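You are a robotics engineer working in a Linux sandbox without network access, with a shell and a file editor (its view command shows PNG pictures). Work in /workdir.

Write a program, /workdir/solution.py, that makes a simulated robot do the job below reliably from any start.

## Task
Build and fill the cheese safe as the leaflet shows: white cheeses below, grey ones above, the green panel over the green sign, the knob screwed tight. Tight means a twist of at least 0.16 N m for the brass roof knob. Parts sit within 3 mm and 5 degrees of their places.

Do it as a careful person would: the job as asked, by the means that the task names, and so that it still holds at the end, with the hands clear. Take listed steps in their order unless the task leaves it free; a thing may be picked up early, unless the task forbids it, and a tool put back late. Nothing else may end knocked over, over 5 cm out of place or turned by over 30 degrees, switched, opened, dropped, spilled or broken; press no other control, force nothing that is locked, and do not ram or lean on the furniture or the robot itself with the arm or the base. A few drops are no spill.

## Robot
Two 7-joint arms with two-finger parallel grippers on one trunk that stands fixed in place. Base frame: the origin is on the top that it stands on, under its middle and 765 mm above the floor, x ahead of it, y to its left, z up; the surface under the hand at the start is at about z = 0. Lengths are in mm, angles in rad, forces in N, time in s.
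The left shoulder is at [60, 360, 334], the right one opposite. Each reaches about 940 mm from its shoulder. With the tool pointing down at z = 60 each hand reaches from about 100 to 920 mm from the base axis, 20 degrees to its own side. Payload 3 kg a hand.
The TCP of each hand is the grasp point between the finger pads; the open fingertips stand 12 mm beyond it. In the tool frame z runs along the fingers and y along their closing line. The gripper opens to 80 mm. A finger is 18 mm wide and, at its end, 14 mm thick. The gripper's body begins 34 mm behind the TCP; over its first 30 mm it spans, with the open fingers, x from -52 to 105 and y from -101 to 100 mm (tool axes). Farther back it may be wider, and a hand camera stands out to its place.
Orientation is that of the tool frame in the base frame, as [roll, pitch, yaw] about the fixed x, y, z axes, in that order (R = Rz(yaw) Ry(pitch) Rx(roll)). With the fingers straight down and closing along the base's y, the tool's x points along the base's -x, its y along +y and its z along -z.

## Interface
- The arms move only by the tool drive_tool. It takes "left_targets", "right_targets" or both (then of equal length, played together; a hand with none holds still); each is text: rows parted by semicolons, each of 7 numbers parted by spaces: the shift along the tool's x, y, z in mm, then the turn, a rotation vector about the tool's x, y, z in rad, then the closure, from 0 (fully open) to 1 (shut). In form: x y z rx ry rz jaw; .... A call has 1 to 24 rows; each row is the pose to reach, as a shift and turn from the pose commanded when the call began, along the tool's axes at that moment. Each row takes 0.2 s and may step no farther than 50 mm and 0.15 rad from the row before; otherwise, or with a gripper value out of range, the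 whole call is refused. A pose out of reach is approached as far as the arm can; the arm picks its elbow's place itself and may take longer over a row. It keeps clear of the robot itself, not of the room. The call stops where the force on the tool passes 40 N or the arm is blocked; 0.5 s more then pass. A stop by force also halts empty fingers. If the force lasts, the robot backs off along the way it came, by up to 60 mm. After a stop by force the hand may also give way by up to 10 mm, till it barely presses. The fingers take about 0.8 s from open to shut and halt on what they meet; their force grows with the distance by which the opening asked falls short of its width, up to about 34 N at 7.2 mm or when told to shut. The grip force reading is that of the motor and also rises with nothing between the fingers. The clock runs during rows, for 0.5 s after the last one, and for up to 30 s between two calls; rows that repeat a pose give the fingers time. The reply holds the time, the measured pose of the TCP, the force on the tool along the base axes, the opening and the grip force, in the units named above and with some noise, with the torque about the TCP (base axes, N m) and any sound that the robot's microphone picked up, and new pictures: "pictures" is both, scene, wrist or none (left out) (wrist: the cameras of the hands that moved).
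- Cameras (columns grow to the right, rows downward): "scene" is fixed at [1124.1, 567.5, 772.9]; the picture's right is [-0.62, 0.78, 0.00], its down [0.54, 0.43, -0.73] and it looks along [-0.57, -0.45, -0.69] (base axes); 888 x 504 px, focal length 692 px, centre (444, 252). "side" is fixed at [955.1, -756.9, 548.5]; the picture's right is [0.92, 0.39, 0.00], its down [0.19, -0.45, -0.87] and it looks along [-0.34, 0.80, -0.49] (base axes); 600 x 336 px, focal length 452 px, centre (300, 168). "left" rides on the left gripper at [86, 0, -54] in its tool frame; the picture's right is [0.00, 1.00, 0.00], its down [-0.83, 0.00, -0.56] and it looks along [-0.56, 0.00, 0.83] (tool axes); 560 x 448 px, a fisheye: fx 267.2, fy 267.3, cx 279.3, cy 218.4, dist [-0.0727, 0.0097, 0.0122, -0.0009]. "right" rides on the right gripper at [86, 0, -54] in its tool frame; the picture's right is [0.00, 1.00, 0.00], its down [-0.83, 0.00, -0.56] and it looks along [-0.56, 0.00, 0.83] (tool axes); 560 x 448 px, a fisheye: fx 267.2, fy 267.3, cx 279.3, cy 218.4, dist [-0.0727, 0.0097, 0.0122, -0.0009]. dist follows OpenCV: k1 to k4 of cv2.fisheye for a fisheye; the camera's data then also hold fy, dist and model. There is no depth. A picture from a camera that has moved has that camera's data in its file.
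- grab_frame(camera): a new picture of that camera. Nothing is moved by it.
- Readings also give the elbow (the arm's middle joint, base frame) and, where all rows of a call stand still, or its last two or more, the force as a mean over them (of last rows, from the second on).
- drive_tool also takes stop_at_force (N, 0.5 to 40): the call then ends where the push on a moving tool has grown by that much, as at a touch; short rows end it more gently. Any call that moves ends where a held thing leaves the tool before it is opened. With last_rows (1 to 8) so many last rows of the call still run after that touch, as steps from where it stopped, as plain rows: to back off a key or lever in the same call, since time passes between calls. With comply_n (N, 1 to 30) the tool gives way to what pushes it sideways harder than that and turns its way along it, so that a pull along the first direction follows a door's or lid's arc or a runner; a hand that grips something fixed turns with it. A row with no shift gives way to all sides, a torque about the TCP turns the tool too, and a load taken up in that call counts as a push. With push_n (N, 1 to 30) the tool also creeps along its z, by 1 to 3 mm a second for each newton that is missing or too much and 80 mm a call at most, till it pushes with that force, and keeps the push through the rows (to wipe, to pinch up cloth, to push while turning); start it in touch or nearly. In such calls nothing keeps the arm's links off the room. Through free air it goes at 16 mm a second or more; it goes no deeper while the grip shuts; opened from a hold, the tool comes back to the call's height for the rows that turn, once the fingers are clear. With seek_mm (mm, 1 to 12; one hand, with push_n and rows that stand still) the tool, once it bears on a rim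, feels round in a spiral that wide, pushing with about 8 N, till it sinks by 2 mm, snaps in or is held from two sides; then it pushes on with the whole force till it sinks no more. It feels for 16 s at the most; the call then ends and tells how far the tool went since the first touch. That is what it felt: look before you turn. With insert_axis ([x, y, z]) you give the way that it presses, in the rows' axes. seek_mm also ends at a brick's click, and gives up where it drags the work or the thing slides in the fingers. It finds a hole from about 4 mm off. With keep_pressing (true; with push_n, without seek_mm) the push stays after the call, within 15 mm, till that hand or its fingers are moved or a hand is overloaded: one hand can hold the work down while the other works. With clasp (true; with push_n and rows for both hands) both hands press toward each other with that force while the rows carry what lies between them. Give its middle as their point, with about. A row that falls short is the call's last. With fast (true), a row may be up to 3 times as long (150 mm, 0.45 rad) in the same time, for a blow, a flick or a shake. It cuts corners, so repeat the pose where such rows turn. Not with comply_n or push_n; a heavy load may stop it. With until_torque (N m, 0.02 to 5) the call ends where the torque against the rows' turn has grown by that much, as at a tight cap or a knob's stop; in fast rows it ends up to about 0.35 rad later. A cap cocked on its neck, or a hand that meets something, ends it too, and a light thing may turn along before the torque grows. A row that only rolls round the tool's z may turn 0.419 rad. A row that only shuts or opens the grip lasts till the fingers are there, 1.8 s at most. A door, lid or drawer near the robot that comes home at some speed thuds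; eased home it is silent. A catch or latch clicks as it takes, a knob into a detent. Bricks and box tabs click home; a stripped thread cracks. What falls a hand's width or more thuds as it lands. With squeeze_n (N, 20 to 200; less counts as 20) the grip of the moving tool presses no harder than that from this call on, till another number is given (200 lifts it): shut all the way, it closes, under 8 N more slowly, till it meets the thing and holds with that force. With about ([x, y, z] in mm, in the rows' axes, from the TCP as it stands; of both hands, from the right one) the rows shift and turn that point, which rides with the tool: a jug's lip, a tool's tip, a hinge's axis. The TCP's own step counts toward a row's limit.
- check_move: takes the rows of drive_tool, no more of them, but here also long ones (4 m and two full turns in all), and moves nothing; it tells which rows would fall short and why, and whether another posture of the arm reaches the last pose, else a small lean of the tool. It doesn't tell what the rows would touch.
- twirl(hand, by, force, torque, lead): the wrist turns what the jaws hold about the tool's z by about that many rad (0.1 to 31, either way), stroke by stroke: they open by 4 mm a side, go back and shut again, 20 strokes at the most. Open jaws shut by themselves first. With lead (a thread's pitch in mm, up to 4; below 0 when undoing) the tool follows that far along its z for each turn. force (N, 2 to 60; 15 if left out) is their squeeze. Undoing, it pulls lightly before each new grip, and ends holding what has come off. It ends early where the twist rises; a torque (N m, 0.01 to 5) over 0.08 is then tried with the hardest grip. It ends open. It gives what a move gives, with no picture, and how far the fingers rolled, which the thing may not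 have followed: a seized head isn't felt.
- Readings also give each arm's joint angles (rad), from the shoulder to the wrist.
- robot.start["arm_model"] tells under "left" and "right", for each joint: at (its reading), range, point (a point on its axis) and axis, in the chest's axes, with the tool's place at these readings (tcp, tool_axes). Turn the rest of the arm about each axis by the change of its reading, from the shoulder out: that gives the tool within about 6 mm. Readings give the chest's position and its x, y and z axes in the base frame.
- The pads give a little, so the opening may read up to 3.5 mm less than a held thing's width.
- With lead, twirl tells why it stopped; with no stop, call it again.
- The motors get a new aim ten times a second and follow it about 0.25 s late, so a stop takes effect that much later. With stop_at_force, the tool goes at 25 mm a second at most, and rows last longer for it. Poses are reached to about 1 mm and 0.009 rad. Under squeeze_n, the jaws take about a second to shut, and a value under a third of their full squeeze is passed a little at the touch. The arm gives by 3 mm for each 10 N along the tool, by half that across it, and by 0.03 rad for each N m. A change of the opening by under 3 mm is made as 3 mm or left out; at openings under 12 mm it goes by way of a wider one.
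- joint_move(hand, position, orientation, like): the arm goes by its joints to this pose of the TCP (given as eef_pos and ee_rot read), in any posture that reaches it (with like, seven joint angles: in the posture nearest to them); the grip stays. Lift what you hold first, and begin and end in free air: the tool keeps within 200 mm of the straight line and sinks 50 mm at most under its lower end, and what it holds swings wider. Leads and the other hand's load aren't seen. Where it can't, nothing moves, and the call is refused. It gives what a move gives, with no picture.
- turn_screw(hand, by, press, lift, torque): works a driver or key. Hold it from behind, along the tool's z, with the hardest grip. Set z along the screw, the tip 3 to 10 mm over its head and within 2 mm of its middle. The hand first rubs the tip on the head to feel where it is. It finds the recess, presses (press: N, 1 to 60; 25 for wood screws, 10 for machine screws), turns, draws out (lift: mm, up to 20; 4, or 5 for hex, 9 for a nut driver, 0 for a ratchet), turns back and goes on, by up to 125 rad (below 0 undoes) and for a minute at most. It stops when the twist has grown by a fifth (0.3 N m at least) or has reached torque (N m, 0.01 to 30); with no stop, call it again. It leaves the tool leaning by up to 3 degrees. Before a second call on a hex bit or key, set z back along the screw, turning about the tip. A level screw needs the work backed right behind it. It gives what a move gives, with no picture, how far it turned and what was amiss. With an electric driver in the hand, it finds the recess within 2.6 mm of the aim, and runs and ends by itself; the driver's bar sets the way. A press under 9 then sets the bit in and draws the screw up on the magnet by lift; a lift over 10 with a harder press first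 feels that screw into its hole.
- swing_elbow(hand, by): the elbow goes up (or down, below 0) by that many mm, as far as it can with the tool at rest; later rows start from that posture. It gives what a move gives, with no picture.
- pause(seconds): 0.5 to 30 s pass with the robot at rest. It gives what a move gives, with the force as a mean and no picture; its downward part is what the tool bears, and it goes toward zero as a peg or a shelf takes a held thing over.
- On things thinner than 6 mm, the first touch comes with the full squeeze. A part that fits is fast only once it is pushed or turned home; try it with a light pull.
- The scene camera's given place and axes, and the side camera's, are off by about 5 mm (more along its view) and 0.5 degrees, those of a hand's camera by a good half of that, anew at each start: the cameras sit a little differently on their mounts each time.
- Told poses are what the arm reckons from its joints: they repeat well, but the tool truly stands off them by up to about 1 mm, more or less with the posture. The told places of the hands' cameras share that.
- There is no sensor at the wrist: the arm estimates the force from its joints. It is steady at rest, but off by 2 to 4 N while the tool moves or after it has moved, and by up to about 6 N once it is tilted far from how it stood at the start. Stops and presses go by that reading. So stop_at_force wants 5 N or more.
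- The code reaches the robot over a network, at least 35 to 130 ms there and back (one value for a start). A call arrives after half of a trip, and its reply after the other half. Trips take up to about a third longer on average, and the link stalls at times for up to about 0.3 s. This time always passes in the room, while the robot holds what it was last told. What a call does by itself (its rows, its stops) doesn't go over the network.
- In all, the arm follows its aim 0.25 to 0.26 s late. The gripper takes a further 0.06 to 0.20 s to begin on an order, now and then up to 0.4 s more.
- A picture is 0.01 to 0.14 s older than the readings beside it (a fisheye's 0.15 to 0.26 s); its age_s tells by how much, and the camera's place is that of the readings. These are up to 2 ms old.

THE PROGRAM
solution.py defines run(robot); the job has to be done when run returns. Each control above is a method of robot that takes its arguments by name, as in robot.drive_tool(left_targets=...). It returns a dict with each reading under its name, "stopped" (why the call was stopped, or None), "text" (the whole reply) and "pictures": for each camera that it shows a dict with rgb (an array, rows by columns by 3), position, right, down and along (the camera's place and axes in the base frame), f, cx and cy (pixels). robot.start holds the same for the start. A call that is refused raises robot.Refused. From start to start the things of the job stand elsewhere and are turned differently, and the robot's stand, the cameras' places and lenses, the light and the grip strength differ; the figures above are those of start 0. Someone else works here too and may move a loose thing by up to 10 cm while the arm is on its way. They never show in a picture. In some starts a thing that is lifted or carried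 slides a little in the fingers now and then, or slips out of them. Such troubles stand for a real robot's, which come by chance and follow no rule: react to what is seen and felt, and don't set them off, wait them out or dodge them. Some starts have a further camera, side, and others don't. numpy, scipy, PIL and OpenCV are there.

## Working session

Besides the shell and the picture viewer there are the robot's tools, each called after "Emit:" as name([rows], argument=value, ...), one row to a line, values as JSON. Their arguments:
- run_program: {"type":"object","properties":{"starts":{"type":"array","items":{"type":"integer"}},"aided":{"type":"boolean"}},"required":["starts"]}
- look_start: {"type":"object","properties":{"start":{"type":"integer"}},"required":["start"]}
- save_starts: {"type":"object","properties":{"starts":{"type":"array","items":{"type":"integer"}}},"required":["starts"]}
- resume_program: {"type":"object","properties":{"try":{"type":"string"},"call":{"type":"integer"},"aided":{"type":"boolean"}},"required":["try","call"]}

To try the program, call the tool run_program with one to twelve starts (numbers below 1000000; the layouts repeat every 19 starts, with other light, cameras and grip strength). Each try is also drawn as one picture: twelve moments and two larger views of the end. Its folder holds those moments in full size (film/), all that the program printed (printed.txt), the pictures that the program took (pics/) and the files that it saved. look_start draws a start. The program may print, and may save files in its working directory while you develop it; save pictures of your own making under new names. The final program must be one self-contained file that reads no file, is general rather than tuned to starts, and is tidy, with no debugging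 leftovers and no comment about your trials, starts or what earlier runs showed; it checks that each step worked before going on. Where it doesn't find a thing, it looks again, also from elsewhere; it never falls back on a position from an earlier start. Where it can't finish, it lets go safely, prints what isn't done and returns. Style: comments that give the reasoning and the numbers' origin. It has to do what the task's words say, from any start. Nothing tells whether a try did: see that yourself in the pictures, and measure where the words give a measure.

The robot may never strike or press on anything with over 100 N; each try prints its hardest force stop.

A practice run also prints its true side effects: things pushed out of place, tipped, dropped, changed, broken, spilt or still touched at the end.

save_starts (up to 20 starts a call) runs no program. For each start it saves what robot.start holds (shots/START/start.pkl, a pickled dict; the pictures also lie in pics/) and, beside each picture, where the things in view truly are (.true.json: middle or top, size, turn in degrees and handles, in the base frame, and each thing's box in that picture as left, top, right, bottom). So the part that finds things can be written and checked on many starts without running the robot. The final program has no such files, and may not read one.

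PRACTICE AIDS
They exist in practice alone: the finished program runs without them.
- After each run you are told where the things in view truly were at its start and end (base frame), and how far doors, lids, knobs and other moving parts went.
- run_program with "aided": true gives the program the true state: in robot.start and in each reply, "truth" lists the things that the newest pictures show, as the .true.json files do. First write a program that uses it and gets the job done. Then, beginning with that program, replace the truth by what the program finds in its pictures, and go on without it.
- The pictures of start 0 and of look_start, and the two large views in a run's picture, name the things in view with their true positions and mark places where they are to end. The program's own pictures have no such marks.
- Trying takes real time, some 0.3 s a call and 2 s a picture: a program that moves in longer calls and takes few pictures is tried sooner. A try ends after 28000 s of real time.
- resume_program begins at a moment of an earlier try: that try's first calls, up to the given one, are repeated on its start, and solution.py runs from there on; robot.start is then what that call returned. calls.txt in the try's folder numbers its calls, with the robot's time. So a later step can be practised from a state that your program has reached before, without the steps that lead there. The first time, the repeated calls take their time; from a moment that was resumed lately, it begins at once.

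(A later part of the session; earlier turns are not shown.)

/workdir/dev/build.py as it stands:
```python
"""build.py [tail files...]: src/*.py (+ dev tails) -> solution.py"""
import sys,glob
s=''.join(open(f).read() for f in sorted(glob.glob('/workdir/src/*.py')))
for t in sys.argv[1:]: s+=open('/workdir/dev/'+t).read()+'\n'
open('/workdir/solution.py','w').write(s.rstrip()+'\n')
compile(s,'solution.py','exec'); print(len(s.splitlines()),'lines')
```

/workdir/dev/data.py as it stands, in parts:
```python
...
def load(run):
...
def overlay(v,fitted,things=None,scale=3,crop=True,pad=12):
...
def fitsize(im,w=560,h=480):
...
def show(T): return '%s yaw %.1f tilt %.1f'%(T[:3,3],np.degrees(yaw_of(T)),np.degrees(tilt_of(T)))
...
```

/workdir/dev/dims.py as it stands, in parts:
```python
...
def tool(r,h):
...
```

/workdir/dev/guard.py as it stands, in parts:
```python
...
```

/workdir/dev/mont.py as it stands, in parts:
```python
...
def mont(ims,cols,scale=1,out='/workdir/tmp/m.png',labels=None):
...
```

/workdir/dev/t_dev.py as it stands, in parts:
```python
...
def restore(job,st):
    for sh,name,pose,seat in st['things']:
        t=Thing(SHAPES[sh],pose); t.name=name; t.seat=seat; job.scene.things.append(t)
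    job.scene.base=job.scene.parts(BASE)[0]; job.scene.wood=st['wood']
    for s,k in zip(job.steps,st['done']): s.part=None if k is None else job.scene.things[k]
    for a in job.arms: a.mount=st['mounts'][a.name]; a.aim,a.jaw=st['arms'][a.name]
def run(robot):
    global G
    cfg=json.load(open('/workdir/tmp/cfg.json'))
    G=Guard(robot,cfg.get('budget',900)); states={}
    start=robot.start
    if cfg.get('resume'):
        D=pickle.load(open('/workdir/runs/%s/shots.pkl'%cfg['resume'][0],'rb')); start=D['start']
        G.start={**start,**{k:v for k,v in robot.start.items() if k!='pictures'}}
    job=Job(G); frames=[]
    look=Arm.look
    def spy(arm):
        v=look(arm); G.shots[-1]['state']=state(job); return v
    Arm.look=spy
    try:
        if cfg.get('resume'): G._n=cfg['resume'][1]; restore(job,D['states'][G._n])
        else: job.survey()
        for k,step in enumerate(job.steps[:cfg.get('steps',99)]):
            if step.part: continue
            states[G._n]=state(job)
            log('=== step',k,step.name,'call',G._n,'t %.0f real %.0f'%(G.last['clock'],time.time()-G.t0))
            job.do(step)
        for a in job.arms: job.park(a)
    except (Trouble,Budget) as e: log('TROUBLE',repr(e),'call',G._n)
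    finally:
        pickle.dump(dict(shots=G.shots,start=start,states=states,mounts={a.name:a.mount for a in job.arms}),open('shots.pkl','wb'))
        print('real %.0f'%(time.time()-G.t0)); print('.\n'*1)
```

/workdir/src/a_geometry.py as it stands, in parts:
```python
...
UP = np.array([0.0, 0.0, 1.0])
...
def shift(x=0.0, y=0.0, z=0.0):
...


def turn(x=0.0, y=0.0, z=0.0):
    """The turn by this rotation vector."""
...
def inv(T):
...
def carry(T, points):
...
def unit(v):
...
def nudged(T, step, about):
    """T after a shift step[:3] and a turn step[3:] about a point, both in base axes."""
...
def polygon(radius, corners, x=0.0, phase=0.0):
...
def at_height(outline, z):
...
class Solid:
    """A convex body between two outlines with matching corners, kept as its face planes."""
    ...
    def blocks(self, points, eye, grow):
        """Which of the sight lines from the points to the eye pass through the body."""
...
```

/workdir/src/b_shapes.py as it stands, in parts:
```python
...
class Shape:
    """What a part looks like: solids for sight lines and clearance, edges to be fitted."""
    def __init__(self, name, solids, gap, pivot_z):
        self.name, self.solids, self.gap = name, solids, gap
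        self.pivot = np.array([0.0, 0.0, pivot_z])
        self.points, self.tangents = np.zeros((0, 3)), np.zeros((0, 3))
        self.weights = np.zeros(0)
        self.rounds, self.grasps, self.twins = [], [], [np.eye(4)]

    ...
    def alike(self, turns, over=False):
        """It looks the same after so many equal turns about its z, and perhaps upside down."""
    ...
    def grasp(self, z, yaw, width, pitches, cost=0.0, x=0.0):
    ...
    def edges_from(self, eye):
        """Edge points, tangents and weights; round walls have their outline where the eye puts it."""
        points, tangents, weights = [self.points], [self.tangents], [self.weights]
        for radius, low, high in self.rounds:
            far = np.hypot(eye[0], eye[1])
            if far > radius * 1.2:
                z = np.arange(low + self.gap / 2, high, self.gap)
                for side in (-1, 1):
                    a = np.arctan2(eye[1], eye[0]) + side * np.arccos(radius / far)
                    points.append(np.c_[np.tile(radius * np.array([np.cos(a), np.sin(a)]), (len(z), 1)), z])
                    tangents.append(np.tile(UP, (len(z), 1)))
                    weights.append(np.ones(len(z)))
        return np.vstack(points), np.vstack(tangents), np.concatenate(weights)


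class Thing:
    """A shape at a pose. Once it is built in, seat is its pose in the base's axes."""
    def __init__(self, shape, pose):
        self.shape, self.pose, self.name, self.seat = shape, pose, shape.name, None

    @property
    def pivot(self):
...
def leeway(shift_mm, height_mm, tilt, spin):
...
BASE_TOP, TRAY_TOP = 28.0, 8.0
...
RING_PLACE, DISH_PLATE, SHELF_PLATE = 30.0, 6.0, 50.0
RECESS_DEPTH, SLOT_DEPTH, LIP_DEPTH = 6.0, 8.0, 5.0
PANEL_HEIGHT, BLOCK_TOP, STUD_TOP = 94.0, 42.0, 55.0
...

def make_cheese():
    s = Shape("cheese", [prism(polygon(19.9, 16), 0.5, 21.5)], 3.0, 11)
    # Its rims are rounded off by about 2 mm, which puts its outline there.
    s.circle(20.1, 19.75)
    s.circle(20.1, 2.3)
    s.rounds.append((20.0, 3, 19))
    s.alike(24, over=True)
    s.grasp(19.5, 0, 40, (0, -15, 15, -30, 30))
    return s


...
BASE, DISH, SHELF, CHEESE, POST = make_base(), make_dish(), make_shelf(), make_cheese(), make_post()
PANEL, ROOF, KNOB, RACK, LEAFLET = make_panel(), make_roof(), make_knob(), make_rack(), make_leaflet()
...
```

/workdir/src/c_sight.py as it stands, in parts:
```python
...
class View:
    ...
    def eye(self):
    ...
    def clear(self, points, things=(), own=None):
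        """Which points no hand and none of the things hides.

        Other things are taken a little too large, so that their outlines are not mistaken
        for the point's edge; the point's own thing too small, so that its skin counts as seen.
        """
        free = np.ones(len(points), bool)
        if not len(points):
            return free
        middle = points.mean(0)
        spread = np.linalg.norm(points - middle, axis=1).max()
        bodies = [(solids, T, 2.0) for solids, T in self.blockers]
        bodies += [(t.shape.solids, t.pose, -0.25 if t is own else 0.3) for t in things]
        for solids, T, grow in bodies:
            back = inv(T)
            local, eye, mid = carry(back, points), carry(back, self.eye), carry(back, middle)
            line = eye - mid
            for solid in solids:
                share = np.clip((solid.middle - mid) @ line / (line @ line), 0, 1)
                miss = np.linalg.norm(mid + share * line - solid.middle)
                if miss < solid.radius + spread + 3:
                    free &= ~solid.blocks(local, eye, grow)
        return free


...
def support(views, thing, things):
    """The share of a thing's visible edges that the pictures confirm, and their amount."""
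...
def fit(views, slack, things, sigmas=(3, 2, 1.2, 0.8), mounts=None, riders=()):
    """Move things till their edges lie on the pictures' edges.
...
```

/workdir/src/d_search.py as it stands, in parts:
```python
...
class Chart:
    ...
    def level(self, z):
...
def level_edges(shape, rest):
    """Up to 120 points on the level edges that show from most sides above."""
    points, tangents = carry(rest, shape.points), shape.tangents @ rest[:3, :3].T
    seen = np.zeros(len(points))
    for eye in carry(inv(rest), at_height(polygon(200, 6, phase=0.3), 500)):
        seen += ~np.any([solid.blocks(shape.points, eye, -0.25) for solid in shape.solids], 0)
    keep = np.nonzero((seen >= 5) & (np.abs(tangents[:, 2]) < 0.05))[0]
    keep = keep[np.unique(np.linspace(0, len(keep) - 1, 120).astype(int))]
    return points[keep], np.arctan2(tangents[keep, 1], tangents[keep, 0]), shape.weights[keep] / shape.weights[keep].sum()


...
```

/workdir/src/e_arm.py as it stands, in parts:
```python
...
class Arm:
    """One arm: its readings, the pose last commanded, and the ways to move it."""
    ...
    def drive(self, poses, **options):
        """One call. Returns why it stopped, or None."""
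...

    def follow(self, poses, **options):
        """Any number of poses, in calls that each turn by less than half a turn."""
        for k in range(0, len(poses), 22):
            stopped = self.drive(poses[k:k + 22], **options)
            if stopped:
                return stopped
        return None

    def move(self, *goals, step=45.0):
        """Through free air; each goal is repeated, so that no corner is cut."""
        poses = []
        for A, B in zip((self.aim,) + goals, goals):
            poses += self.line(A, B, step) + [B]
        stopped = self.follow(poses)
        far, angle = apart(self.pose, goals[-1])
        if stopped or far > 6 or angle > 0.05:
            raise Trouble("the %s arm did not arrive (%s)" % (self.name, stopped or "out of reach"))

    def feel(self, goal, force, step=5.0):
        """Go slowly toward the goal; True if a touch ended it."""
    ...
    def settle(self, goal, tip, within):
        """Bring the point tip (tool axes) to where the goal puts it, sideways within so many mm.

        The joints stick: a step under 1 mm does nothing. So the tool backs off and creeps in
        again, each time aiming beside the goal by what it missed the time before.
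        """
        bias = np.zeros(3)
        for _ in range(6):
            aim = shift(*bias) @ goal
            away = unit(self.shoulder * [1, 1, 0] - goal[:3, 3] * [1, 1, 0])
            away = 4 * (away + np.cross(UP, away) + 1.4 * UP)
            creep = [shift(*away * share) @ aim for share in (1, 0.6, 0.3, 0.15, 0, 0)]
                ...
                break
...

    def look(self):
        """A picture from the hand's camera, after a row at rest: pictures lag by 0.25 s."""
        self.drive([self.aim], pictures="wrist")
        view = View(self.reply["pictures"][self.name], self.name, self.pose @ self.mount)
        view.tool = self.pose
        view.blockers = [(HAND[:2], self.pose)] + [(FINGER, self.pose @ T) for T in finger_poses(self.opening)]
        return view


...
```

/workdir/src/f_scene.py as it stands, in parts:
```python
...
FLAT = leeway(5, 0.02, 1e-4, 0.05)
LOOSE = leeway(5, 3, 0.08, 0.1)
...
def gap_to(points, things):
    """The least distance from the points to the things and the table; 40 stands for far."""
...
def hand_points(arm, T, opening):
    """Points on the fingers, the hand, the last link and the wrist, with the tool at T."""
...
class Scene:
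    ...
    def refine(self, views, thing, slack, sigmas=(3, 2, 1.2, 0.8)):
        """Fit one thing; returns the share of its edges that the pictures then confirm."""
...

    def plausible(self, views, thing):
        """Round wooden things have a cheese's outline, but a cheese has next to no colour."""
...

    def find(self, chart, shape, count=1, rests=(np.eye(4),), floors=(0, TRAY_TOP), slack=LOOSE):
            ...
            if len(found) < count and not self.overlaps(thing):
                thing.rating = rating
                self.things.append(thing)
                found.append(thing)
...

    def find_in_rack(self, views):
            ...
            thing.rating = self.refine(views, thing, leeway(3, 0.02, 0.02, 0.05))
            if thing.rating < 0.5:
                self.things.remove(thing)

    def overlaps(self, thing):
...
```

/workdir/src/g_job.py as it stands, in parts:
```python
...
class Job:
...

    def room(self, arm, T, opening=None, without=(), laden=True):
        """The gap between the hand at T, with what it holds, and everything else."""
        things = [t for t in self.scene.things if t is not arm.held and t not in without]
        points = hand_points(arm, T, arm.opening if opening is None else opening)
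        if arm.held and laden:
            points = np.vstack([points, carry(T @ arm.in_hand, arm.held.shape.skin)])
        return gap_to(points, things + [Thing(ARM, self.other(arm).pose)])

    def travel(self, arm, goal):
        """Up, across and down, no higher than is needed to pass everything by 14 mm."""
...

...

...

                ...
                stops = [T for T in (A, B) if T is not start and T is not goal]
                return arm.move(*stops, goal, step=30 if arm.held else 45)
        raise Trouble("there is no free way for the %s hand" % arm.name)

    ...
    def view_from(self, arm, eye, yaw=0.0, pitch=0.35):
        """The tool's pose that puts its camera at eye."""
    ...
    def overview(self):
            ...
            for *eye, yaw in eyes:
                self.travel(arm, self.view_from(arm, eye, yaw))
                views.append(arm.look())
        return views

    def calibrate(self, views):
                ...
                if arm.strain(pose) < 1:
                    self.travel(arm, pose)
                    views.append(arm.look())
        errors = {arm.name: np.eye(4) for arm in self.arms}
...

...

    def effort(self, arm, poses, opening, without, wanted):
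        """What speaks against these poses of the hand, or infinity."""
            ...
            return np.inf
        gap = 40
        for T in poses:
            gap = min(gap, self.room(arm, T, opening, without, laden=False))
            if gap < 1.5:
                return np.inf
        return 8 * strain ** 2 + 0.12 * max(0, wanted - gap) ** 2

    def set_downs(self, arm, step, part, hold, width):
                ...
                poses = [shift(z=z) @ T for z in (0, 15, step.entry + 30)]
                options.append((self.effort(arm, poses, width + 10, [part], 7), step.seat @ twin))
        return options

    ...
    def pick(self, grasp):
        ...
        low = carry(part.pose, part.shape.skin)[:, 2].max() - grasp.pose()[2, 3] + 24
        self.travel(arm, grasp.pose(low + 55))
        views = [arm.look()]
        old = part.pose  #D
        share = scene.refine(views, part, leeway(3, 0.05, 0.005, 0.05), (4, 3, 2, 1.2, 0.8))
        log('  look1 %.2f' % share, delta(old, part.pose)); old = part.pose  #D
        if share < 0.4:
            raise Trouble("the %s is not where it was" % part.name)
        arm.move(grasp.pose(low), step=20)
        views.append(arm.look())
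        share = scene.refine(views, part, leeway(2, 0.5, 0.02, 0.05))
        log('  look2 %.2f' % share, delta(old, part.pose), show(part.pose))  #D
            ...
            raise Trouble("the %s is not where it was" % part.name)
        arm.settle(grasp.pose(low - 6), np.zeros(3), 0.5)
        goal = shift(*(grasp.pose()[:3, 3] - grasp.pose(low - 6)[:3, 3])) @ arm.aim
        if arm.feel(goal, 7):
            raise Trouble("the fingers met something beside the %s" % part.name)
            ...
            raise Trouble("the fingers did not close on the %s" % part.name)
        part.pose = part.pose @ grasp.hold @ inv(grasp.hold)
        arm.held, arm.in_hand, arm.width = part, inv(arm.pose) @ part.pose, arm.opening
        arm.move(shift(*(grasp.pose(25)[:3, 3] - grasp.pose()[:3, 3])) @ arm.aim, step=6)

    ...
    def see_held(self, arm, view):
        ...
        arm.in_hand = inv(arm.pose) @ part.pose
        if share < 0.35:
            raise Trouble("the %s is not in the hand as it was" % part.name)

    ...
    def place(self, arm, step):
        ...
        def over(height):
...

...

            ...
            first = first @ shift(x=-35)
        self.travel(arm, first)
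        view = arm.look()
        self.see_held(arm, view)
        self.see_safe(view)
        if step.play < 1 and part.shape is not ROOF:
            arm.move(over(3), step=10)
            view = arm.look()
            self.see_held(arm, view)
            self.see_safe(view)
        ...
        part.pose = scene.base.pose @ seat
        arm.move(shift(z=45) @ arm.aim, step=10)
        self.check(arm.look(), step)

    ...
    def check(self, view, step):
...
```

```bash
cd /workdir; ls runs/009_start21/pics/*.png | tail -7; python dev/mont.py 3 1.1 $(ls runs/009_start21/pics/*.png | tail -6); head -3 runs/009_start21/printed.txt; tail -25 runs/009_start21/calls.txt
```

```text
runs/009_start21/pics/034_right.png
runs/009_start21/pics/037_right.png
runs/009_start21/pics/041_right.png
runs/009_start21/pics/043_right.png
runs/009_start21/pics/052_right.png
runs/009_start21/pics/054_right.png
runs/009_start21/pics/067_right.png
mount left [0.62 0.4  3.42] [-0.22 -0.11  0.14] [np.float64(0.83), np.float64(0.8), np.float64(0.85), np.float64(0.83), np.float64(0.81), np.float64(0.82)]
mount right [-2.12  1.77 -1.87] [-0.14  0.28  0.52] [np.float64(0.84), np.float64(0.84), np.float64(0.75), np.float64(0.82), np.float64(0.85), np.float64(0.84), np.float64(0.77)]
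   base [517.4  66.4  -0. ] yaw 95.4 tilt 0.0 0.98
28 56.2 s drive_tool
29 57.0 s drive_tool
30 77.2 s drive_tool
31 79.1 s drive_tool
32 79.9 s drive_tool
33 81.4 s drive_tool
34 82.3 s drive_tool
35 84.4 s drive_tool
36 86.2 s drive_tool
37 87.5 s drive_tool
38 89.3 s drive_tool
39 93.3 s drive_tool
40 94.2 s drive_tool
41 95.5 s drive_tool
42 96.4 s drive_tool
43 98.5 s drive_tool
44 100.5 s drive_tool
45 102.6 s drive_tool
46 104.6 s drive_tool
47 106.5 s drive_tool
48 107.3 s drive_tool
49 108.8 s drive_tool
50 109.8 s drive_tool
51 111.6 s drive_tool
52 112.5 s drive_tool
```

View /workdir/tmp/m.png

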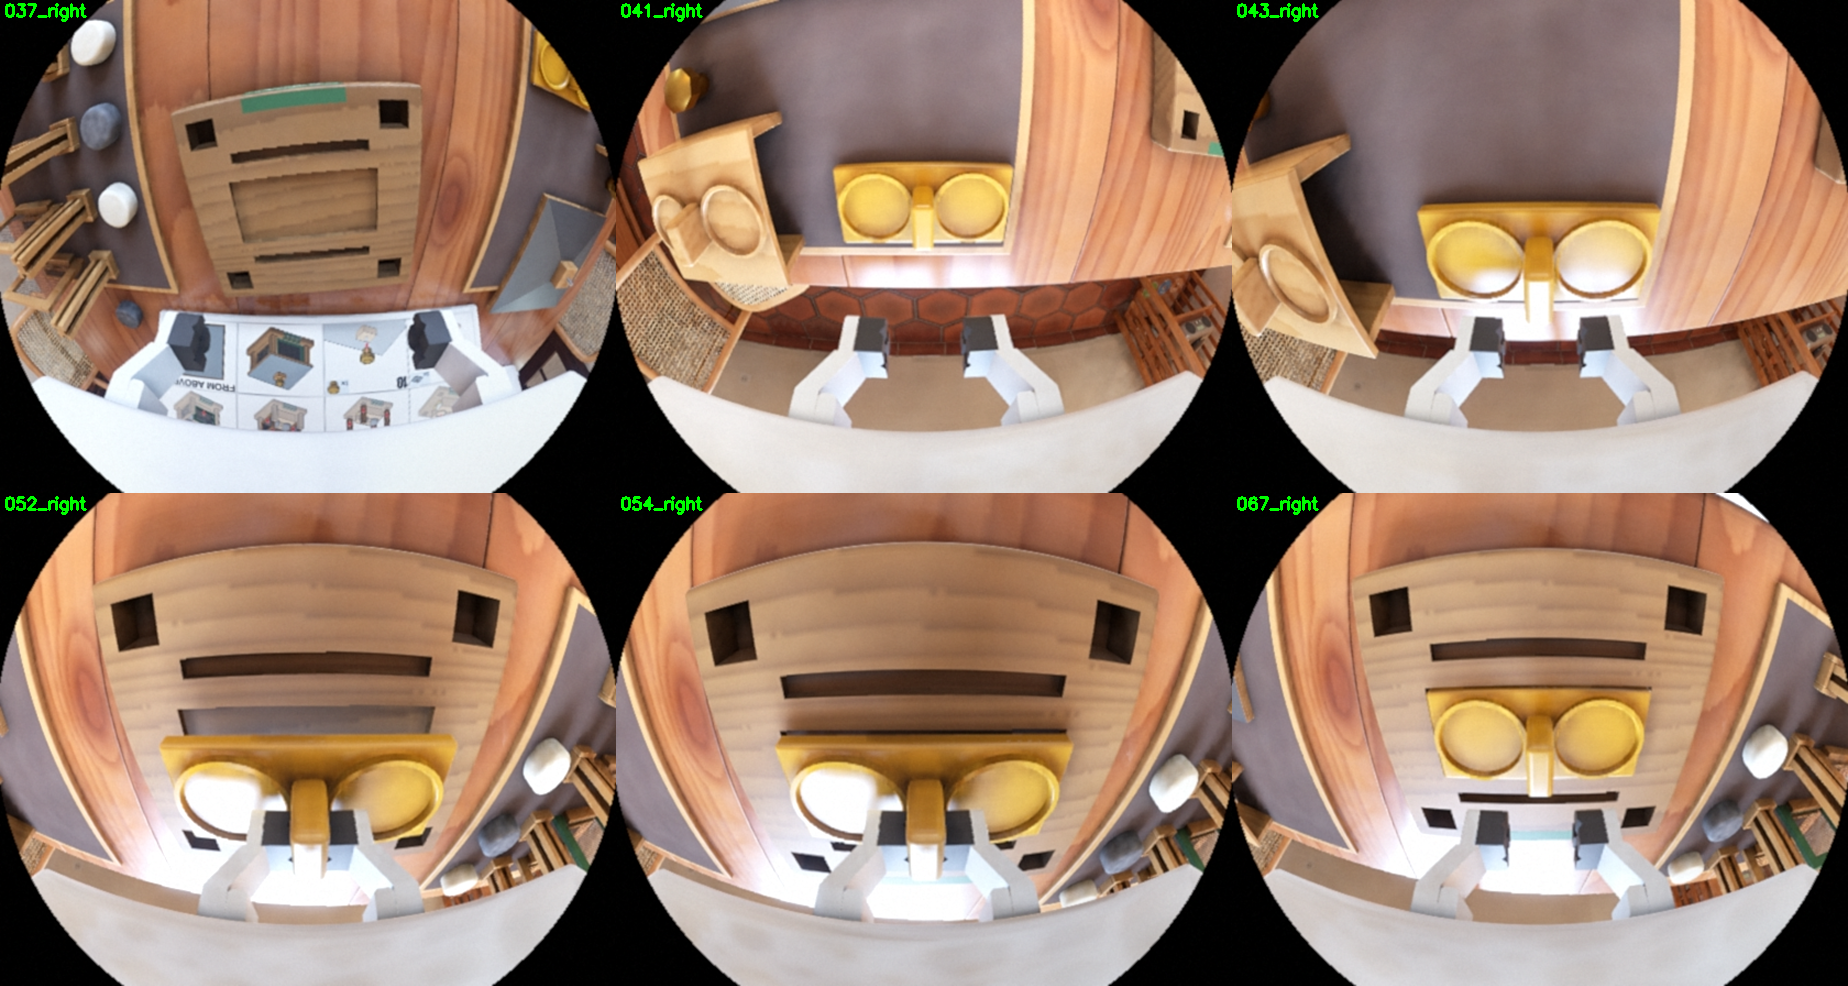

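```bash
cd /workdir; python - <<'E'
p='src/g_job.py'
s=open(p).read()
s=s.replace('''    def room(self, arm, T, opening=None, without=(), laden=True):
        """The gap between the hand at T, with what it holds, and everything else."""
        things = [t for t in self.scene.things if t is not arm.held and t not in without]
        points = hand_points(arm, T, arm.opening if opening is None else opening)
        if arm.held and laden:
            points''','''    def room(self, arm, T, opening):
        """The gap between the hand at T, with what it holds, and everything else."""
        things = [t for t in self.scene.things if t is not arm.held]
        points = hand_points(arm, T, opening)
        if arm.held:
            points''')
s=s.replace('''    def effort(self, arm, poses, opening, without, wanted):''','''    def effort(self, arm, poses, opening, part):''')
s=s.replace('''        gap = 40
        for T in poses:
            gap = min(gap, self.room(arm, T, opening, without, laden=False))''','''        gap, things = 40, [t for t in self.scene.things if t is not part]
        for T in poses:
            gap = min(gap, gap_to(hand_points(arm, T, opening), things))''')
s=s.replace("max(0, wanted - gap)","max(0, 7 - gap)").replace("[part], 7)","part)")
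open(p,'w').write(s)
p='src/b_shapes.py'
s=open(p).read()
s=s.replace("RECESS_DEPTH, SLOT_DEPTH, LIP_DEPTH = 6.0,","RECESS_DEPTH, SLOT_DEPTH, LIP_DEPTH = 5.0,")
open(p,'w').write(s)
E
echo '{"steps":99,"resume":["009_start21",52]}' > tmp/cfg.json; python dev/build.py guard.py t_dev.py
```

```text
1413 lines
```

Emit:
resume_program(try="009_start21", call=52)

```text
start 21: the program ran to its end; ended at 141 s after 12 calls; force stops 0; side effects: garde cheese is still touched; picture: runs/010_start21/film.png
truly, at the start (base frame, mm): cheese safe base middle [517.0, 66.0, 14.0], turned 95.0 degrees; goat cheese dish middle [674.0, -198.0, 26.0], turned 89.0 degrees; cheese safe shelf middle [653.0, -337.0, 48.0], turned 89.0 degrees; white goat cheese middle [684.0, 245.0, 19.0], turned 89.0 degrees; white goat cheese middle [524.0, 248.0, 19.0], turned 89.0 degrees; ash goat cheese middle [604.0, 246.0, 19.0], turned 89.0 degrees; ash goat cheese middle [354.0, 313.0, 11.0], turned -162.0 degrees; grooved corner post middle [685.0, 304.0, 66.0], turned 89.0 degrees; grooved corner post middle [605.0, 306.0, 66.0], turned 89.0 degrees; grooved corner post middle [525.0, 308.0, 66.0], turned 89.0 degrees; grooved corner post middle [445.0, 310.0, 66.0], turned 89.0 degrees; plain gauze panel middle [447.0, 413.0, 55.0], turned 89.0 degrees; plain gauze panel middle [527.0, 412.0, 55.0], turned 89.0 degrees; plain gauze panel middle [687.0, 408.0, 55.0], turned 89.0 degrees; green gauze panel middle [607.0, 410.0, 55.0], turned 89.0 degrees; cheese safe roof middle [436.0, -278.0, 36.0], turned 84.0 degrees
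truly, at the end (base frame, mm): cheese safe base middle [517.0, 66.0, 14.0], turned 95.0 degrees; goat cheese dish middle [518.0, 67.0, 41.0], turned 96.0 degrees; cheese safe shelf middle [653.0, -337.0, 48.0], turned 89.0 degrees; white goat cheese middle [520.0, 35.0, 79.0], turned -87.0 degrees; white goat cheese middle [524.0, 248.0, 19.0], turned 89.0 degrees; ash goat cheese middle [604.0, 246.0, 19.0], turned 89.0 degrees; ash goat cheese middle [354.0, 313.0, 11.0], turned -162.0 degrees; grooved corner post middle [685.0, 304.0, 66.0], turned 89.0 degrees; grooved corner post middle [605.0, 306.0, 66.0], turned 89.0 degrees; grooved corner post middle [525.0, 308.0, 66.0], turned 89.0 degrees; grooved corner post middle [445.0, 310.0, 66.0], turned 89.0 degrees; plain gauze panel middle [447.0, 413.0, 55.0], turned 89.0 degrees; plain gauze panel middle [527.0, 412.0, 55.0], turned 89.0 degrees; plain gauze panel middle [687.0, 408.0, 55.0], turned 89.0 degrees; green gauze panel middle [607.0, 410.0, 55.0], turned 89.0 degrees; cheese safe roof middle [436.0, -278.0, 36.0], turned 84.0 degrees
=== step 1 white cheese call 52 t 112 real 0
plan white cheese ('left', '[683.1 244.4   8.3] yaw 0.1 tilt 4.4', 'pitch 16', 'open', 56) cost 13.9
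  look1 0.53 [-0.35  0.07  0.03] [ 0.1  -0.18 -0.  ]
  look2 0.59 [ 0.55 -0.28  0.72] [-0.2  -2.29  0.14] [683.3 244.2   9.1] yaw 0.3 tilt 2.1
  grip 38.3 [-0.5  0.4 -1.6] off [-0.65 -0.66  0.13] [-0.07 -0.22 -0.01]
  held 0.30 [ 0.49 -0.15  0.01] [-0.73  0.77  0.01] free [3.61 5.06 2.98] [ 0.04 -4.87 -0.05]
TROUBLE Trouble('the white cheese is not in the hand as it was') call 64
real 39
.
```

```bash
cd /workdir; ls runs | tail -1; cat runs/$(ls runs | tail -1)/printed.txt | head -150
```

```text
010_start21
=== step 1 white cheese call 52 t 112 real 0
plan white cheese ('left', '[683.1 244.4   8.3] yaw 0.1 tilt 4.4', 'pitch 16', 'open', 56) cost 13.9
  look1 0.53 [-0.35  0.07  0.03] [ 0.1  -0.18 -0.  ]
  look2 0.59 [ 0.55 -0.28  0.72] [-0.2  -2.29  0.14] [683.3 244.2   9.1] yaw 0.3 tilt 2.1
  grip 38.3 [-0.5  0.4 -1.6] off [-0.65 -0.66  0.13] [-0.07 -0.22 -0.01]
  held 0.30 [ 0.49 -0.15  0.01] [-0.73  0.77  0.01] free [3.61 5.06 2.98] [ 0.04 -4.87 -0.05]
TROUBLE Trouble('the white cheese is not in the hand as it was') call 64
real 39
.
```

```bash
cd /workdir; cat >> dev/data.py <<'E'
SHAPES={s.name:s for s in (BASE,DISH,SHELF,CHEESE,POST,PANEL,ROOF,KNOB,RACK,LEAFLET)}
def things_of(st):
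    T=[]
    for sh,name,pose,seat in st['things']:
        t=Thing(SHAPES[sh],pose.copy()); t.name=name; t.seat=seat; T.append(t)
    return T
def near(T,shape,v): 
    return min([t for t in T if t.shape is shape],key=lambda t:np.linalg.norm(t.pivot-v.tool[:3,3]))
E
cat > /tmp/q.py <<'E'
exec(open('/workdir/dev/data.py').read())
V,truth,D=load('010_start21'); ims=[]
for v,s in zip(V,D['shots']):
    T=things_of(s['state']); c=near(T,CHEESE,v)
    ims.append(fitsize(overlay(v,[c],T,scale=5,pad=25),600,520))
mont(ims+[v.rgb[...,::-1].astype(np.uint8) for v in V],3)
E
python /tmp/q.py
```

```text
(no output)
```

View /workdir/tmp/m.png

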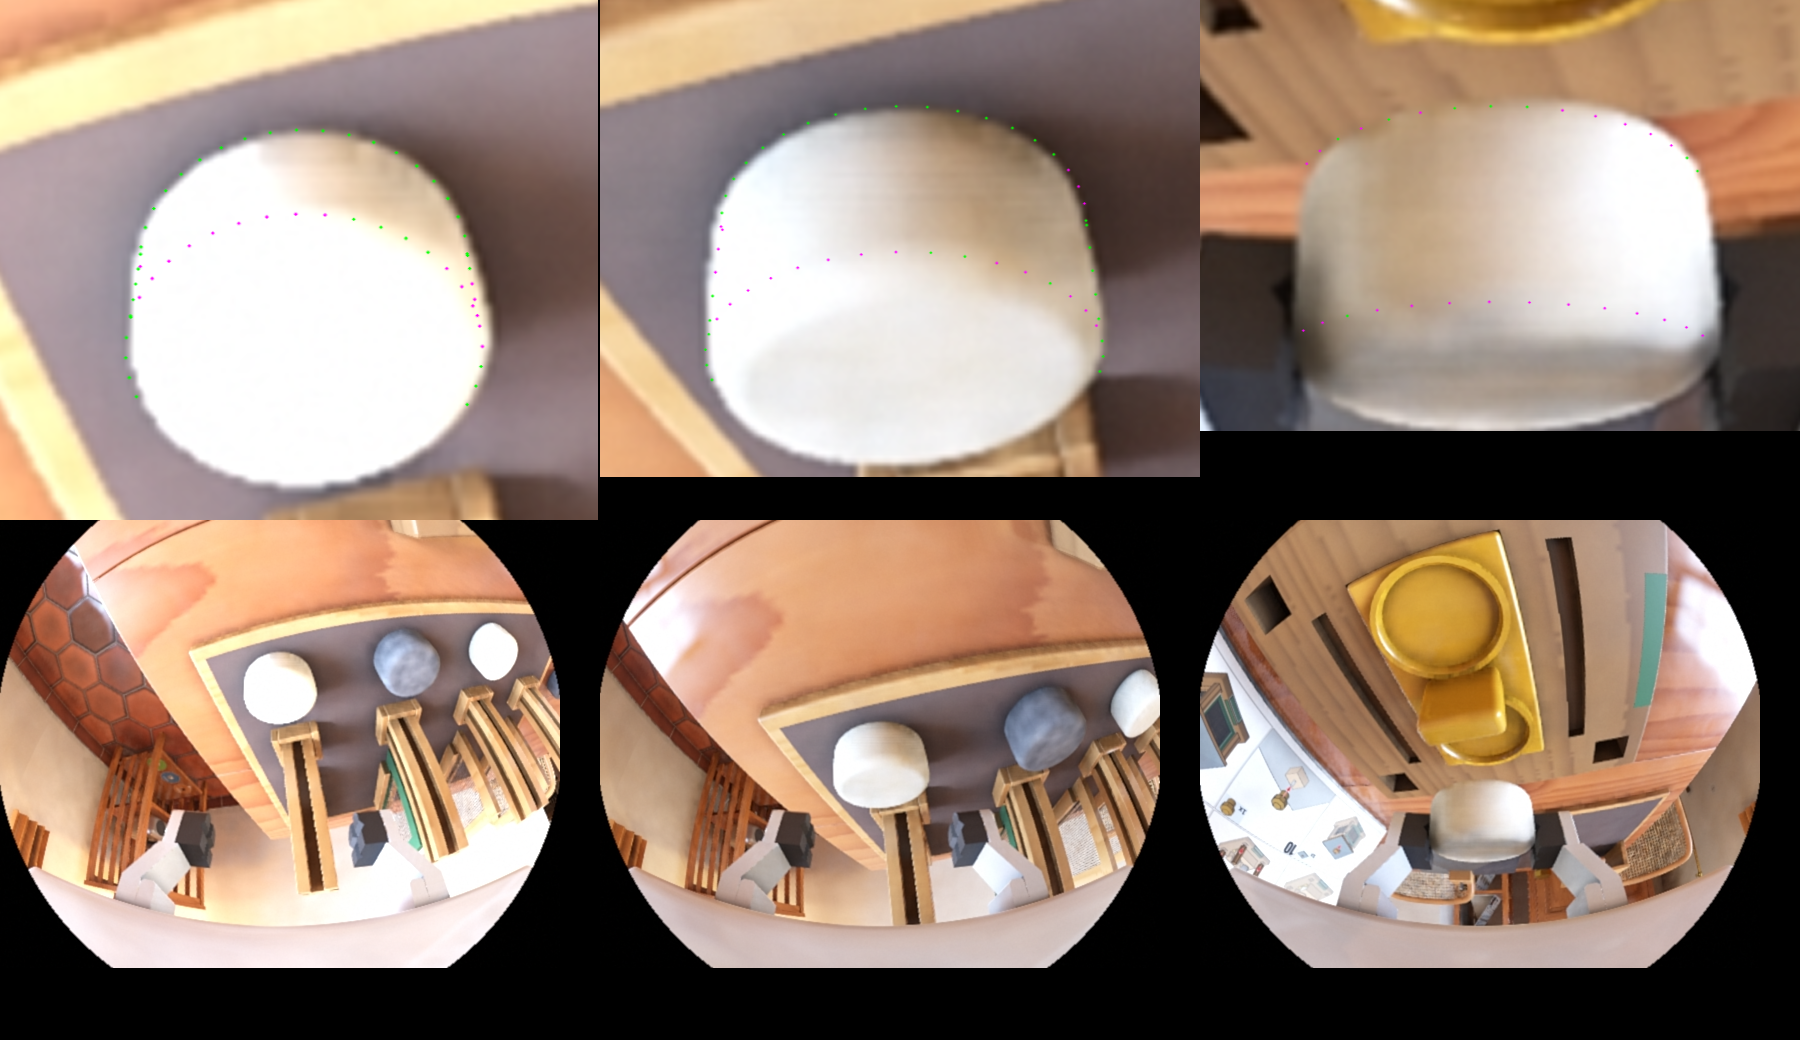

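```bash
cd /workdir; python - <<'E'
p='src/b_shapes.py'
s=open(p).read()
s=s.replace("self.rounds, self.grasps, self.twins = [], [], [np.eye(4)]","self.rounds, self.rims, self.grasps, self.twins = [], [], [], [np.eye(4)]")
s=s.replace('''        return np.vstack(points), np.vstack(tangents), np.concatenate(weights)
''','''        for radius, z, rounding, side in self.rims:
            out = at_height(polygon(1.0, round(2 * np.pi * (radius + rounding) / self.gap)), 0)
            sight = eye - out * radius - z * UP
            across, up = (sight * out).sum(1), sight[:, 2]
            # The normal that the line of sight grazes, if the rounded quarter has it.
            angle = np.arctan2(up, across) + np.array([[-1], [1]]) * np.arccos(np.minimum(rounding / np.hypot(across, up), 1))
            for a in angle:
                keep = (np.cos(a) > 0) & (side * np.sin(a) > 0)
                normal = out[keep] * np.cos(a[keep, None]) + UP * np.sin(a[keep, None])
                points.append(out[keep] * radius + z * UP + rounding * normal)
                tangents.append(unit(np.cross(normal, sight[keep])))
                weights.append(np.ones(keep.sum()))
        return np.vstack(points), np.vstack(tangents), np.concatenate(weights)
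''')
s=s.replace("round walls have their outline where the eye puts it.","round walls and rims have theirs where the eye puts them.")
a=s.index('def make_cheese'); b=s.index('    s.alike(24')
s=s[:a]+'''def make_cheese(r=20.0, f=4.0):
    layers = [at_height(polygon(q, 16), z) for q, z in ((r - f, 0), (r - 0.2, f), (r - 0.2, 22 - f), (r - f, 22))]
    s = Shape("cheese", [Solid(a, b) for a, b in zip(layers, layers[1:])], 2.5, 11)
    s.rims += [(r - f, 22 - f, f, 1), (r - f, f, f, -1)]
    s.rounds.append((r, f, 22 - f))
'''+s[b:]
open(p,'w').write(s)
p='src/d_search.py'
s=open(p).read()
s=s.replace('''    points, tangents = carry(rest, shape.points), shape.tangents @ rest[:3, :3].T
''','''    local, tangents, weights = shape.edges_from(carry(inv(rest), 1000 * UP))
    points, tangents = carry(rest, local), tangents @ rest[:3, :3].T
''').replace("solid.blocks(shape.points, eye","solid.blocks(local, eye").replace("shape.weights[keep] / shape.weights[keep].sum()","weights[keep] / weights[keep].sum()")
open(p,'w').write(s)
E
cat > /tmp/q.py <<'E'
exec(open('/workdir/dev/data.py').read())
V,truth,D=load('010_start21'); ims=[]
T=things_of(D['shots'][0]['state']); c=near(T,CHEESE,V[0]); P0=shift(*c.pose[:2,3],8)
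for r in (19.6,20,20.3,20.6):
  for f in (2.5,3.5,4.5,5.5):
    c.shape=make_cheese(r,f); c.pose=P0.copy(); fit(V[:2],{c:leeway(2,.01,1e-4,1e-4)},T); s1=support(V[:2],c,T)[0]; a=c.pose[:3,3].copy()
    fit(V[:2],{c:leeway(2,2,.1,1e-4)},T); print(r,f,'%.2f %.2f'%(s1,support(V[:2],c,T)[0]),a,show(c.pose))
print(len(level_edges(CHEESE,np.eye(4))[0]))
E
python /tmp/q.py
```

```text
19.6 2.5 0.66 0.75 [683.76 244.67   8.  ] [683.35 242.72   9.38] yaw 0.0 tilt 3.8
19.6 3.5 0.53 0.76 [683.85 244.63   8.  ] [683.29 242.46   9.81] yaw 0.0 tilt 1.8
19.6 4.5 0.35 0.71 [683.73 243.97   8.  ] [683.25 242.19  10.23] yaw -0.0 tilt 0.1
19.6 5.5 0.36 0.67 [683.46 243.16   8.  ] [683.11 241.54  10.72] yaw -0.0 tilt 1.4
20 2.5 0.70 0.78 [683.69 244.59   8.  ] [683.53 243.53   8.7 ] yaw 0.0 tilt 4.3
20 3.5 0.78 0.87 [683.75 244.76   8.  ] [683.49 243.37   9.06] yaw 0.0 tilt 2.2
20 4.5 0.60 0.86 [683.73 244.65   8.  ] [683.49 243.3    9.41] yaw -0.0 tilt 0.2
20 5.5 0.48 0.77 [683.57 243.8    8.  ] [683.44 243.2    9.81] yaw -0.0 tilt 2.5
20.3 2.5 0.62 0.74 [683.67 244.62   8.  ] [683.66 244.23   8.12] yaw 0.0 tilt 4.6
20.3 3.5 0.83 0.87 [683.77 244.91   8.  ] [683.64 244.1    8.46] yaw 0.0 tilt 2.5
20.3 4.5 0.83 0.92 [683.77 244.84   8.  ] [683.62 244.02   8.81] yaw -0.0 tilt 0.2
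20.3 5.5 0.58 0.86 [683.69 244.59   8.  ] [683.62 243.97   9.18] yaw -0.0 tilt 2.3
20.6 2.5 0.51 0.67 [683.9  245.89   8.  ] [683.88 245.03   7.5 ] yaw 0.0 tilt 4.7
20.6 3.5 0.71 0.80 [683.79 245.11   8.  ] [683.78 244.83   7.86] yaw 0.0 tilt 2.8
20.6 4.5 0.89 0.90 [683.8  245.03   8.  ] [683.76 244.72   8.22] yaw 0.0 tilt 0.6
20.6 5.5 0.76 0.90 [683.77 244.9    8.  ] [683.74 244.65   8.61] yaw -0.0 tilt 1.8
50
```

```bash
cd /workdir; python - <<'E'
p='src/b_shapes.py'
s=open(p).read()
s=s.replace("def make_cheese(r=20.0, f=4.0):\n","def make_cheese():\n    r, f = 20.35, 4.3       # the radius as it shows, and that of its rounded rims\n").replace("(r - 0.2, f), (r - 0.2, 22 - f)","(20, f), (20, 22 - f)")
open(p,'w').write(s)

p='src/f_scene.py'
s=open(p).read()
s=s.replace('''    def plausible(self''','''    def level(self, thing):
        """Set a thing flat on the table or a tray if its fit is that near to it."""
        low = carry(thing.pose, thing.shape.skin)[:, 2]
        up = thing.pose[2, :3]
        axis = np.eye(3)[np.argmax(np.abs(up))] * np.sign(up[np.argmax(np.abs(up))])
        flat = nudged(thing.pose, np.r_[0, 0, 0, np.cross(thing.pose[:3, :3] @ axis, UP)], thing.pivot)
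        flat_low = carry(flat, thing.shape.skin)[:, 2]
        floor = min((0, TRAY_TOP), key=lambda z: abs(z - flat_low.min()))
        thing.flat = np.abs(low - flat_low).max() < 2.0 and abs(floor - flat_low.min()) < 2.2
        if thing.flat:
            thing.pose = shift(z=floor - flat_low.min()) @ flat

    def plausible(self''')
s=s.replace('''                thing.rating = rating
''','''                thing.rating = rating  #D
                self.level(thing)
''')
s=s.replace('''            if thing.rating < 0.5:
                self.things.remove(thing)
''','''            self.level(thing)
            if thing.rating < 0.5:
                self.things.remove(thing)
''')
open(p,'w').write(s)

p='src/b_shapes.py'
s=open(p).read()
s=s.replace('''shape, pose, shape.name, None
''','''shape, pose, shape.name, None
        self.flat = False       # known to lie flat on the table or a tray
''')
open(p,'w').write(s)

p='src/e_arm.py'
s=open(p).read()
s=s.replace('''    def follow(self, poses, **options):
        """Any number of poses, in calls that each turn by less than half a turn."""
        for k in range(0, len(poses), 22):
            stopped = self.drive(poses[k:k + 22], **options)
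''','''    def follow(self, poses, look=False, **options):
        """Any number of poses, in calls that each turn by less than half a turn."""
        for k in range(0, len(poses), 22):
            if look and k + 22 >= len(poses):
                options["pictures"] = "wrist"
            stopped = self.drive(poses[k:k + 22], **options)
''')
s=s.replace('''    def move(self, *goals, step=45.0):
        """Through free air; each goal is repeated, so that no corner is cut."""''','''    def move(self, *goals, step=45.0, look=False):
        """Through free air; each goal is repeated, so that no corner is cut.

        With look, it returns the view from the last one. The arm follows 0.25 s late and the
        picture is as much older again, so two more rows stand still.
        """''')
s=s.replace("        stopped = self.follow(poses)\n","        stopped = self.follow(poses + [goals[-1]] * 2 * look, look)\n")
s=s.replace('''stopped or "out of reach"))
''','''stopped or "out of reach"))
        return self.view() if look else None
''')
s=s.replace('''        """A picture from the hand's camera, after a row at rest: pictures lag by 0.25 s."""
        self.drive([self.aim], pictures="wrist")
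''','''        self.drive([self.aim], pictures="wrist")
        return self.view()

    def view(self):
''')
s=s.replace('''        bias = np.zeros(3)
        for _ in range(6):
            aim''','''        bias = np.zeros(3)
        for _ in range(5):
            aim''')
open(p,'w').write(s)

p='src/g_job.py'
s=open(p).read()
s=s.replace("def travel(self, arm, goal):","def travel(self, arm, goal, look=False):").replace("step=30 if arm.held else 45)","step=32 if arm.held else 45, look=look)")
s=s.replace('''                self.travel(arm, self.view_from(arm, eye, yaw))
                views.append(arm.look())''','''                views.append(self.travel(arm, self.view_from(arm, eye, yaw), look=True))''')
s=s.replace('''                    self.travel(arm, pose)
                    views.append(arm.look())''','''                    views.append(self.travel(arm, pose, look=True))''')
s=s.replace('''        self.travel(arm, grasp.pose(low + 55))
        views = [arm.look()]
''','''        views = [self.travel(arm, grasp.pose(low + 55), look=True)]
''')
s=s.replace('''        share = scene.refine(views, part, leeway(3, 0.05, 0.005, 0.05), (4, 3, 2, 1.2, 0.8))''','''        share = scene.refine(views, part, leeway(3, 0.02, 1e-4 if part.flat else 0.02, 0.05), (4, 3, 2, 1.2, 0.8))''')
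s=s.replace('''        arm.move(grasp.pose(low), step=20)
        views.append(arm.look())
        share = scene.refine(views, part, leeway(2, 0.5, 0.02, 0.05))''','''        views.append(arm.move(grasp.pose(low), step=25, look=True))
        share = scene.refine(views, part, FLAT if part.flat else LOOSE)''')
s=s.replace('''        arm.settle(grasp.pose(low - 6), np.zeros(3), 0.5)
        goal = shift(*(grasp.pose()[:3, 3] - grasp.pose(low - 6)[:3, 3])) @ arm.aim
        if arm.feel(goal, 7):''','''        if arm.feel(grasp.pose(), 7, step=10):''')
s=s.replace("        part.pose = part.pose @ grasp.hold @ inv(grasp.hold)\n","")
s=s.replace('''        self.travel(arm, first)
        view = arm.look()
''','''        view = self.travel(arm, first, look=True)
''')
s=s.replace('''            arm.move(over(3), step=10)
            view = arm.look()
''','''            view = arm.move(over(3), step=10, look=True)
''')
s=s.replace('''        arm.move(shift(z=45) @ arm.aim, step=10)
        self.check(arm.look(), step)''','''        self.check(arm.move(shift(z=8) @ arm.aim, shift(z=45) @ arm.aim, step=15, look=True), step)''')
s=s.replace("share < 0.35","share < 0.2").replace("share < 0.4","share < 0.3")
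open(p,'w').write(s)

p='dev/t_dev.py'
s=open(p).read()
s=s.replace("look=Arm.look","look=Arm.view").replace("Arm.look=spy","Arm.view=spy")
s=s.replace("t.name=name; t.seat=seat; job.scene.things.append(t)","t.name=name; t.seat=seat; job.scene.things.append(t)\n        if seat is None and t.shape is not LEAFLET: job.scene.level(t)")
open(p,'w').write(s)
E
cat tmp/cfg.json; python dev/build.py guard.py t_dev.py
```

```text
{"steps":99,"resume":["009_start21",52]}
1441 lines
```

Emit:
resume_program(try="009_start21", call=52)

```text
start 21: the program ran to its end; ended at 130 s after 6 calls; force stops 0; side effects: garde cheese is still touched; picture: runs/011_start21/film.png
truly, at the start (base frame, mm): cheese safe base middle [517.0, 66.0, 14.0], turned 95.0 degrees; goat cheese dish middle [674.0, -198.0, 26.0], turned 89.0 degrees; cheese safe shelf middle [653.0, -337.0, 48.0], turned 89.0 degrees; white goat cheese middle [684.0, 245.0, 19.0], turned 89.0 degrees; white goat cheese middle [524.0, 248.0, 19.0], turned 89.0 degrees; ash goat cheese middle [604.0, 246.0, 19.0], turned 89.0 degrees; ash goat cheese middle [354.0, 313.0, 11.0], turned -162.0 degrees; grooved corner post middle [685.0, 304.0, 66.0], turned 89.0 degrees; grooved corner post middle [605.0, 306.0, 66.0], turned 89.0 degrees; grooved corner post middle [525.0, 308.0, 66.0], turned 89.0 degrees; grooved corner post middle [445.0, 310.0, 66.0], turned 89.0 degrees; plain gauze panel middle [447.0, 413.0, 55.0], turned 89.0 degrees; plain gauze panel middle [527.0, 412.0, 55.0], turned 89.0 degrees; plain gauze panel middle [687.0, 408.0, 55.0], turned 89.0 degrees; green gauze panel middle [607.0, 410.0, 55.0], turned 89.0 degrees; cheese safe roof middle [436.0, -278.0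, 36.0], turned 84.0 degrees
truly, at the end (base frame, mm): cheese safe base middle [517.0, 66.0, 14.0], turned 95.0 degrees; goat cheese dish middle [518.0, 67.0, 41.0], turned 96.0 degrees; cheese safe shelf middle [653.0, -337.0, 48.0], turned 89.0 degrees; white goat cheese middle [683.0, 244.0, 45.0], turned 89.0 degrees; white goat cheese middle [524.0, 248.0, 19.0], turned 89.0 degrees; ash goat cheese middle [604.0, 246.0, 19.0], turned 89.0 degrees; ash goat cheese middle [354.0, 313.0, 11.0], turned -162.0 degrees; grooved corner post middle [685.0, 304.0, 66.0], turned 89.0 degrees; grooved corner post middle [605.0, 306.0, 66.0], turned 89.0 degrees; grooved corner post middle [525.0, 308.0, 66.0], turned 89.0 degrees; grooved corner post middle [445.0, 310.0, 66.0], turned 89.0 degrees; plain gauze panel middle [447.0, 413.0, 55.0], turned 89.0 degrees; plain gauze panel middle [527.0, 412.0, 55.0], turned 89.0 degrees; plain gauze panel middle [687.0, 408.0, 55.0], turned 89.0 degrees; green gauze panel middle [607.0, 410.0, 55.0], turned 89.0 degrees; cheese safe roof middle [436.0, -278.0, 36.0], turned 84.0 degrees
=== step 1 white cheese call 52 t 112 real 0
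plan white cheese ('left', '[683.9 244.2   8. ] yaw 0.1 tilt 0.0', 'pitch 15', 'open', 56) cost 14.1
  look1 0.90 [0.08 1.1  0.  ] [ 0. -0.  0.]
  look2 0.83 [-0.21  0.24  0.01] [ 0.   -0.    3.32] [683.7 245.5   8. ] yaw 3.5 tilt 0.0
  grip 38.9 [ 0.7  1.7 -1.3] off [-0.23 -0.85 -0.21] [-0.05  0.19  0.09]
TROUBLE Trouble('the white cheese cannot be set in as it is held') call 58
real 16
.
```

```bash
cd /workdir; ls runs | tail -1; cat runs/$(ls runs | tail -1)/printed.txt | head -230
```

```text
011_start21
=== step 1 white cheese call 52 t 112 real 0
plan white cheese ('left', '[683.9 244.2   8. ] yaw 0.1 tilt 0.0', 'pitch 15', 'open', 56) cost 14.1
  look1 0.90 [0.08 1.1  0.  ] [ 0. -0.  0.]
  look2 0.83 [-0.21  0.24  0.01] [ 0.   -0.    3.32] [683.7 245.5   8. ] yaw 3.5 tilt 0.0
  grip 38.9 [ 0.7  1.7 -1.3] off [-0.23 -0.85 -0.21] [-0.05  0.19  0.09]
TROUBLE Trouble('the white cheese cannot be set in as it is held') call 58
real 16
.
```

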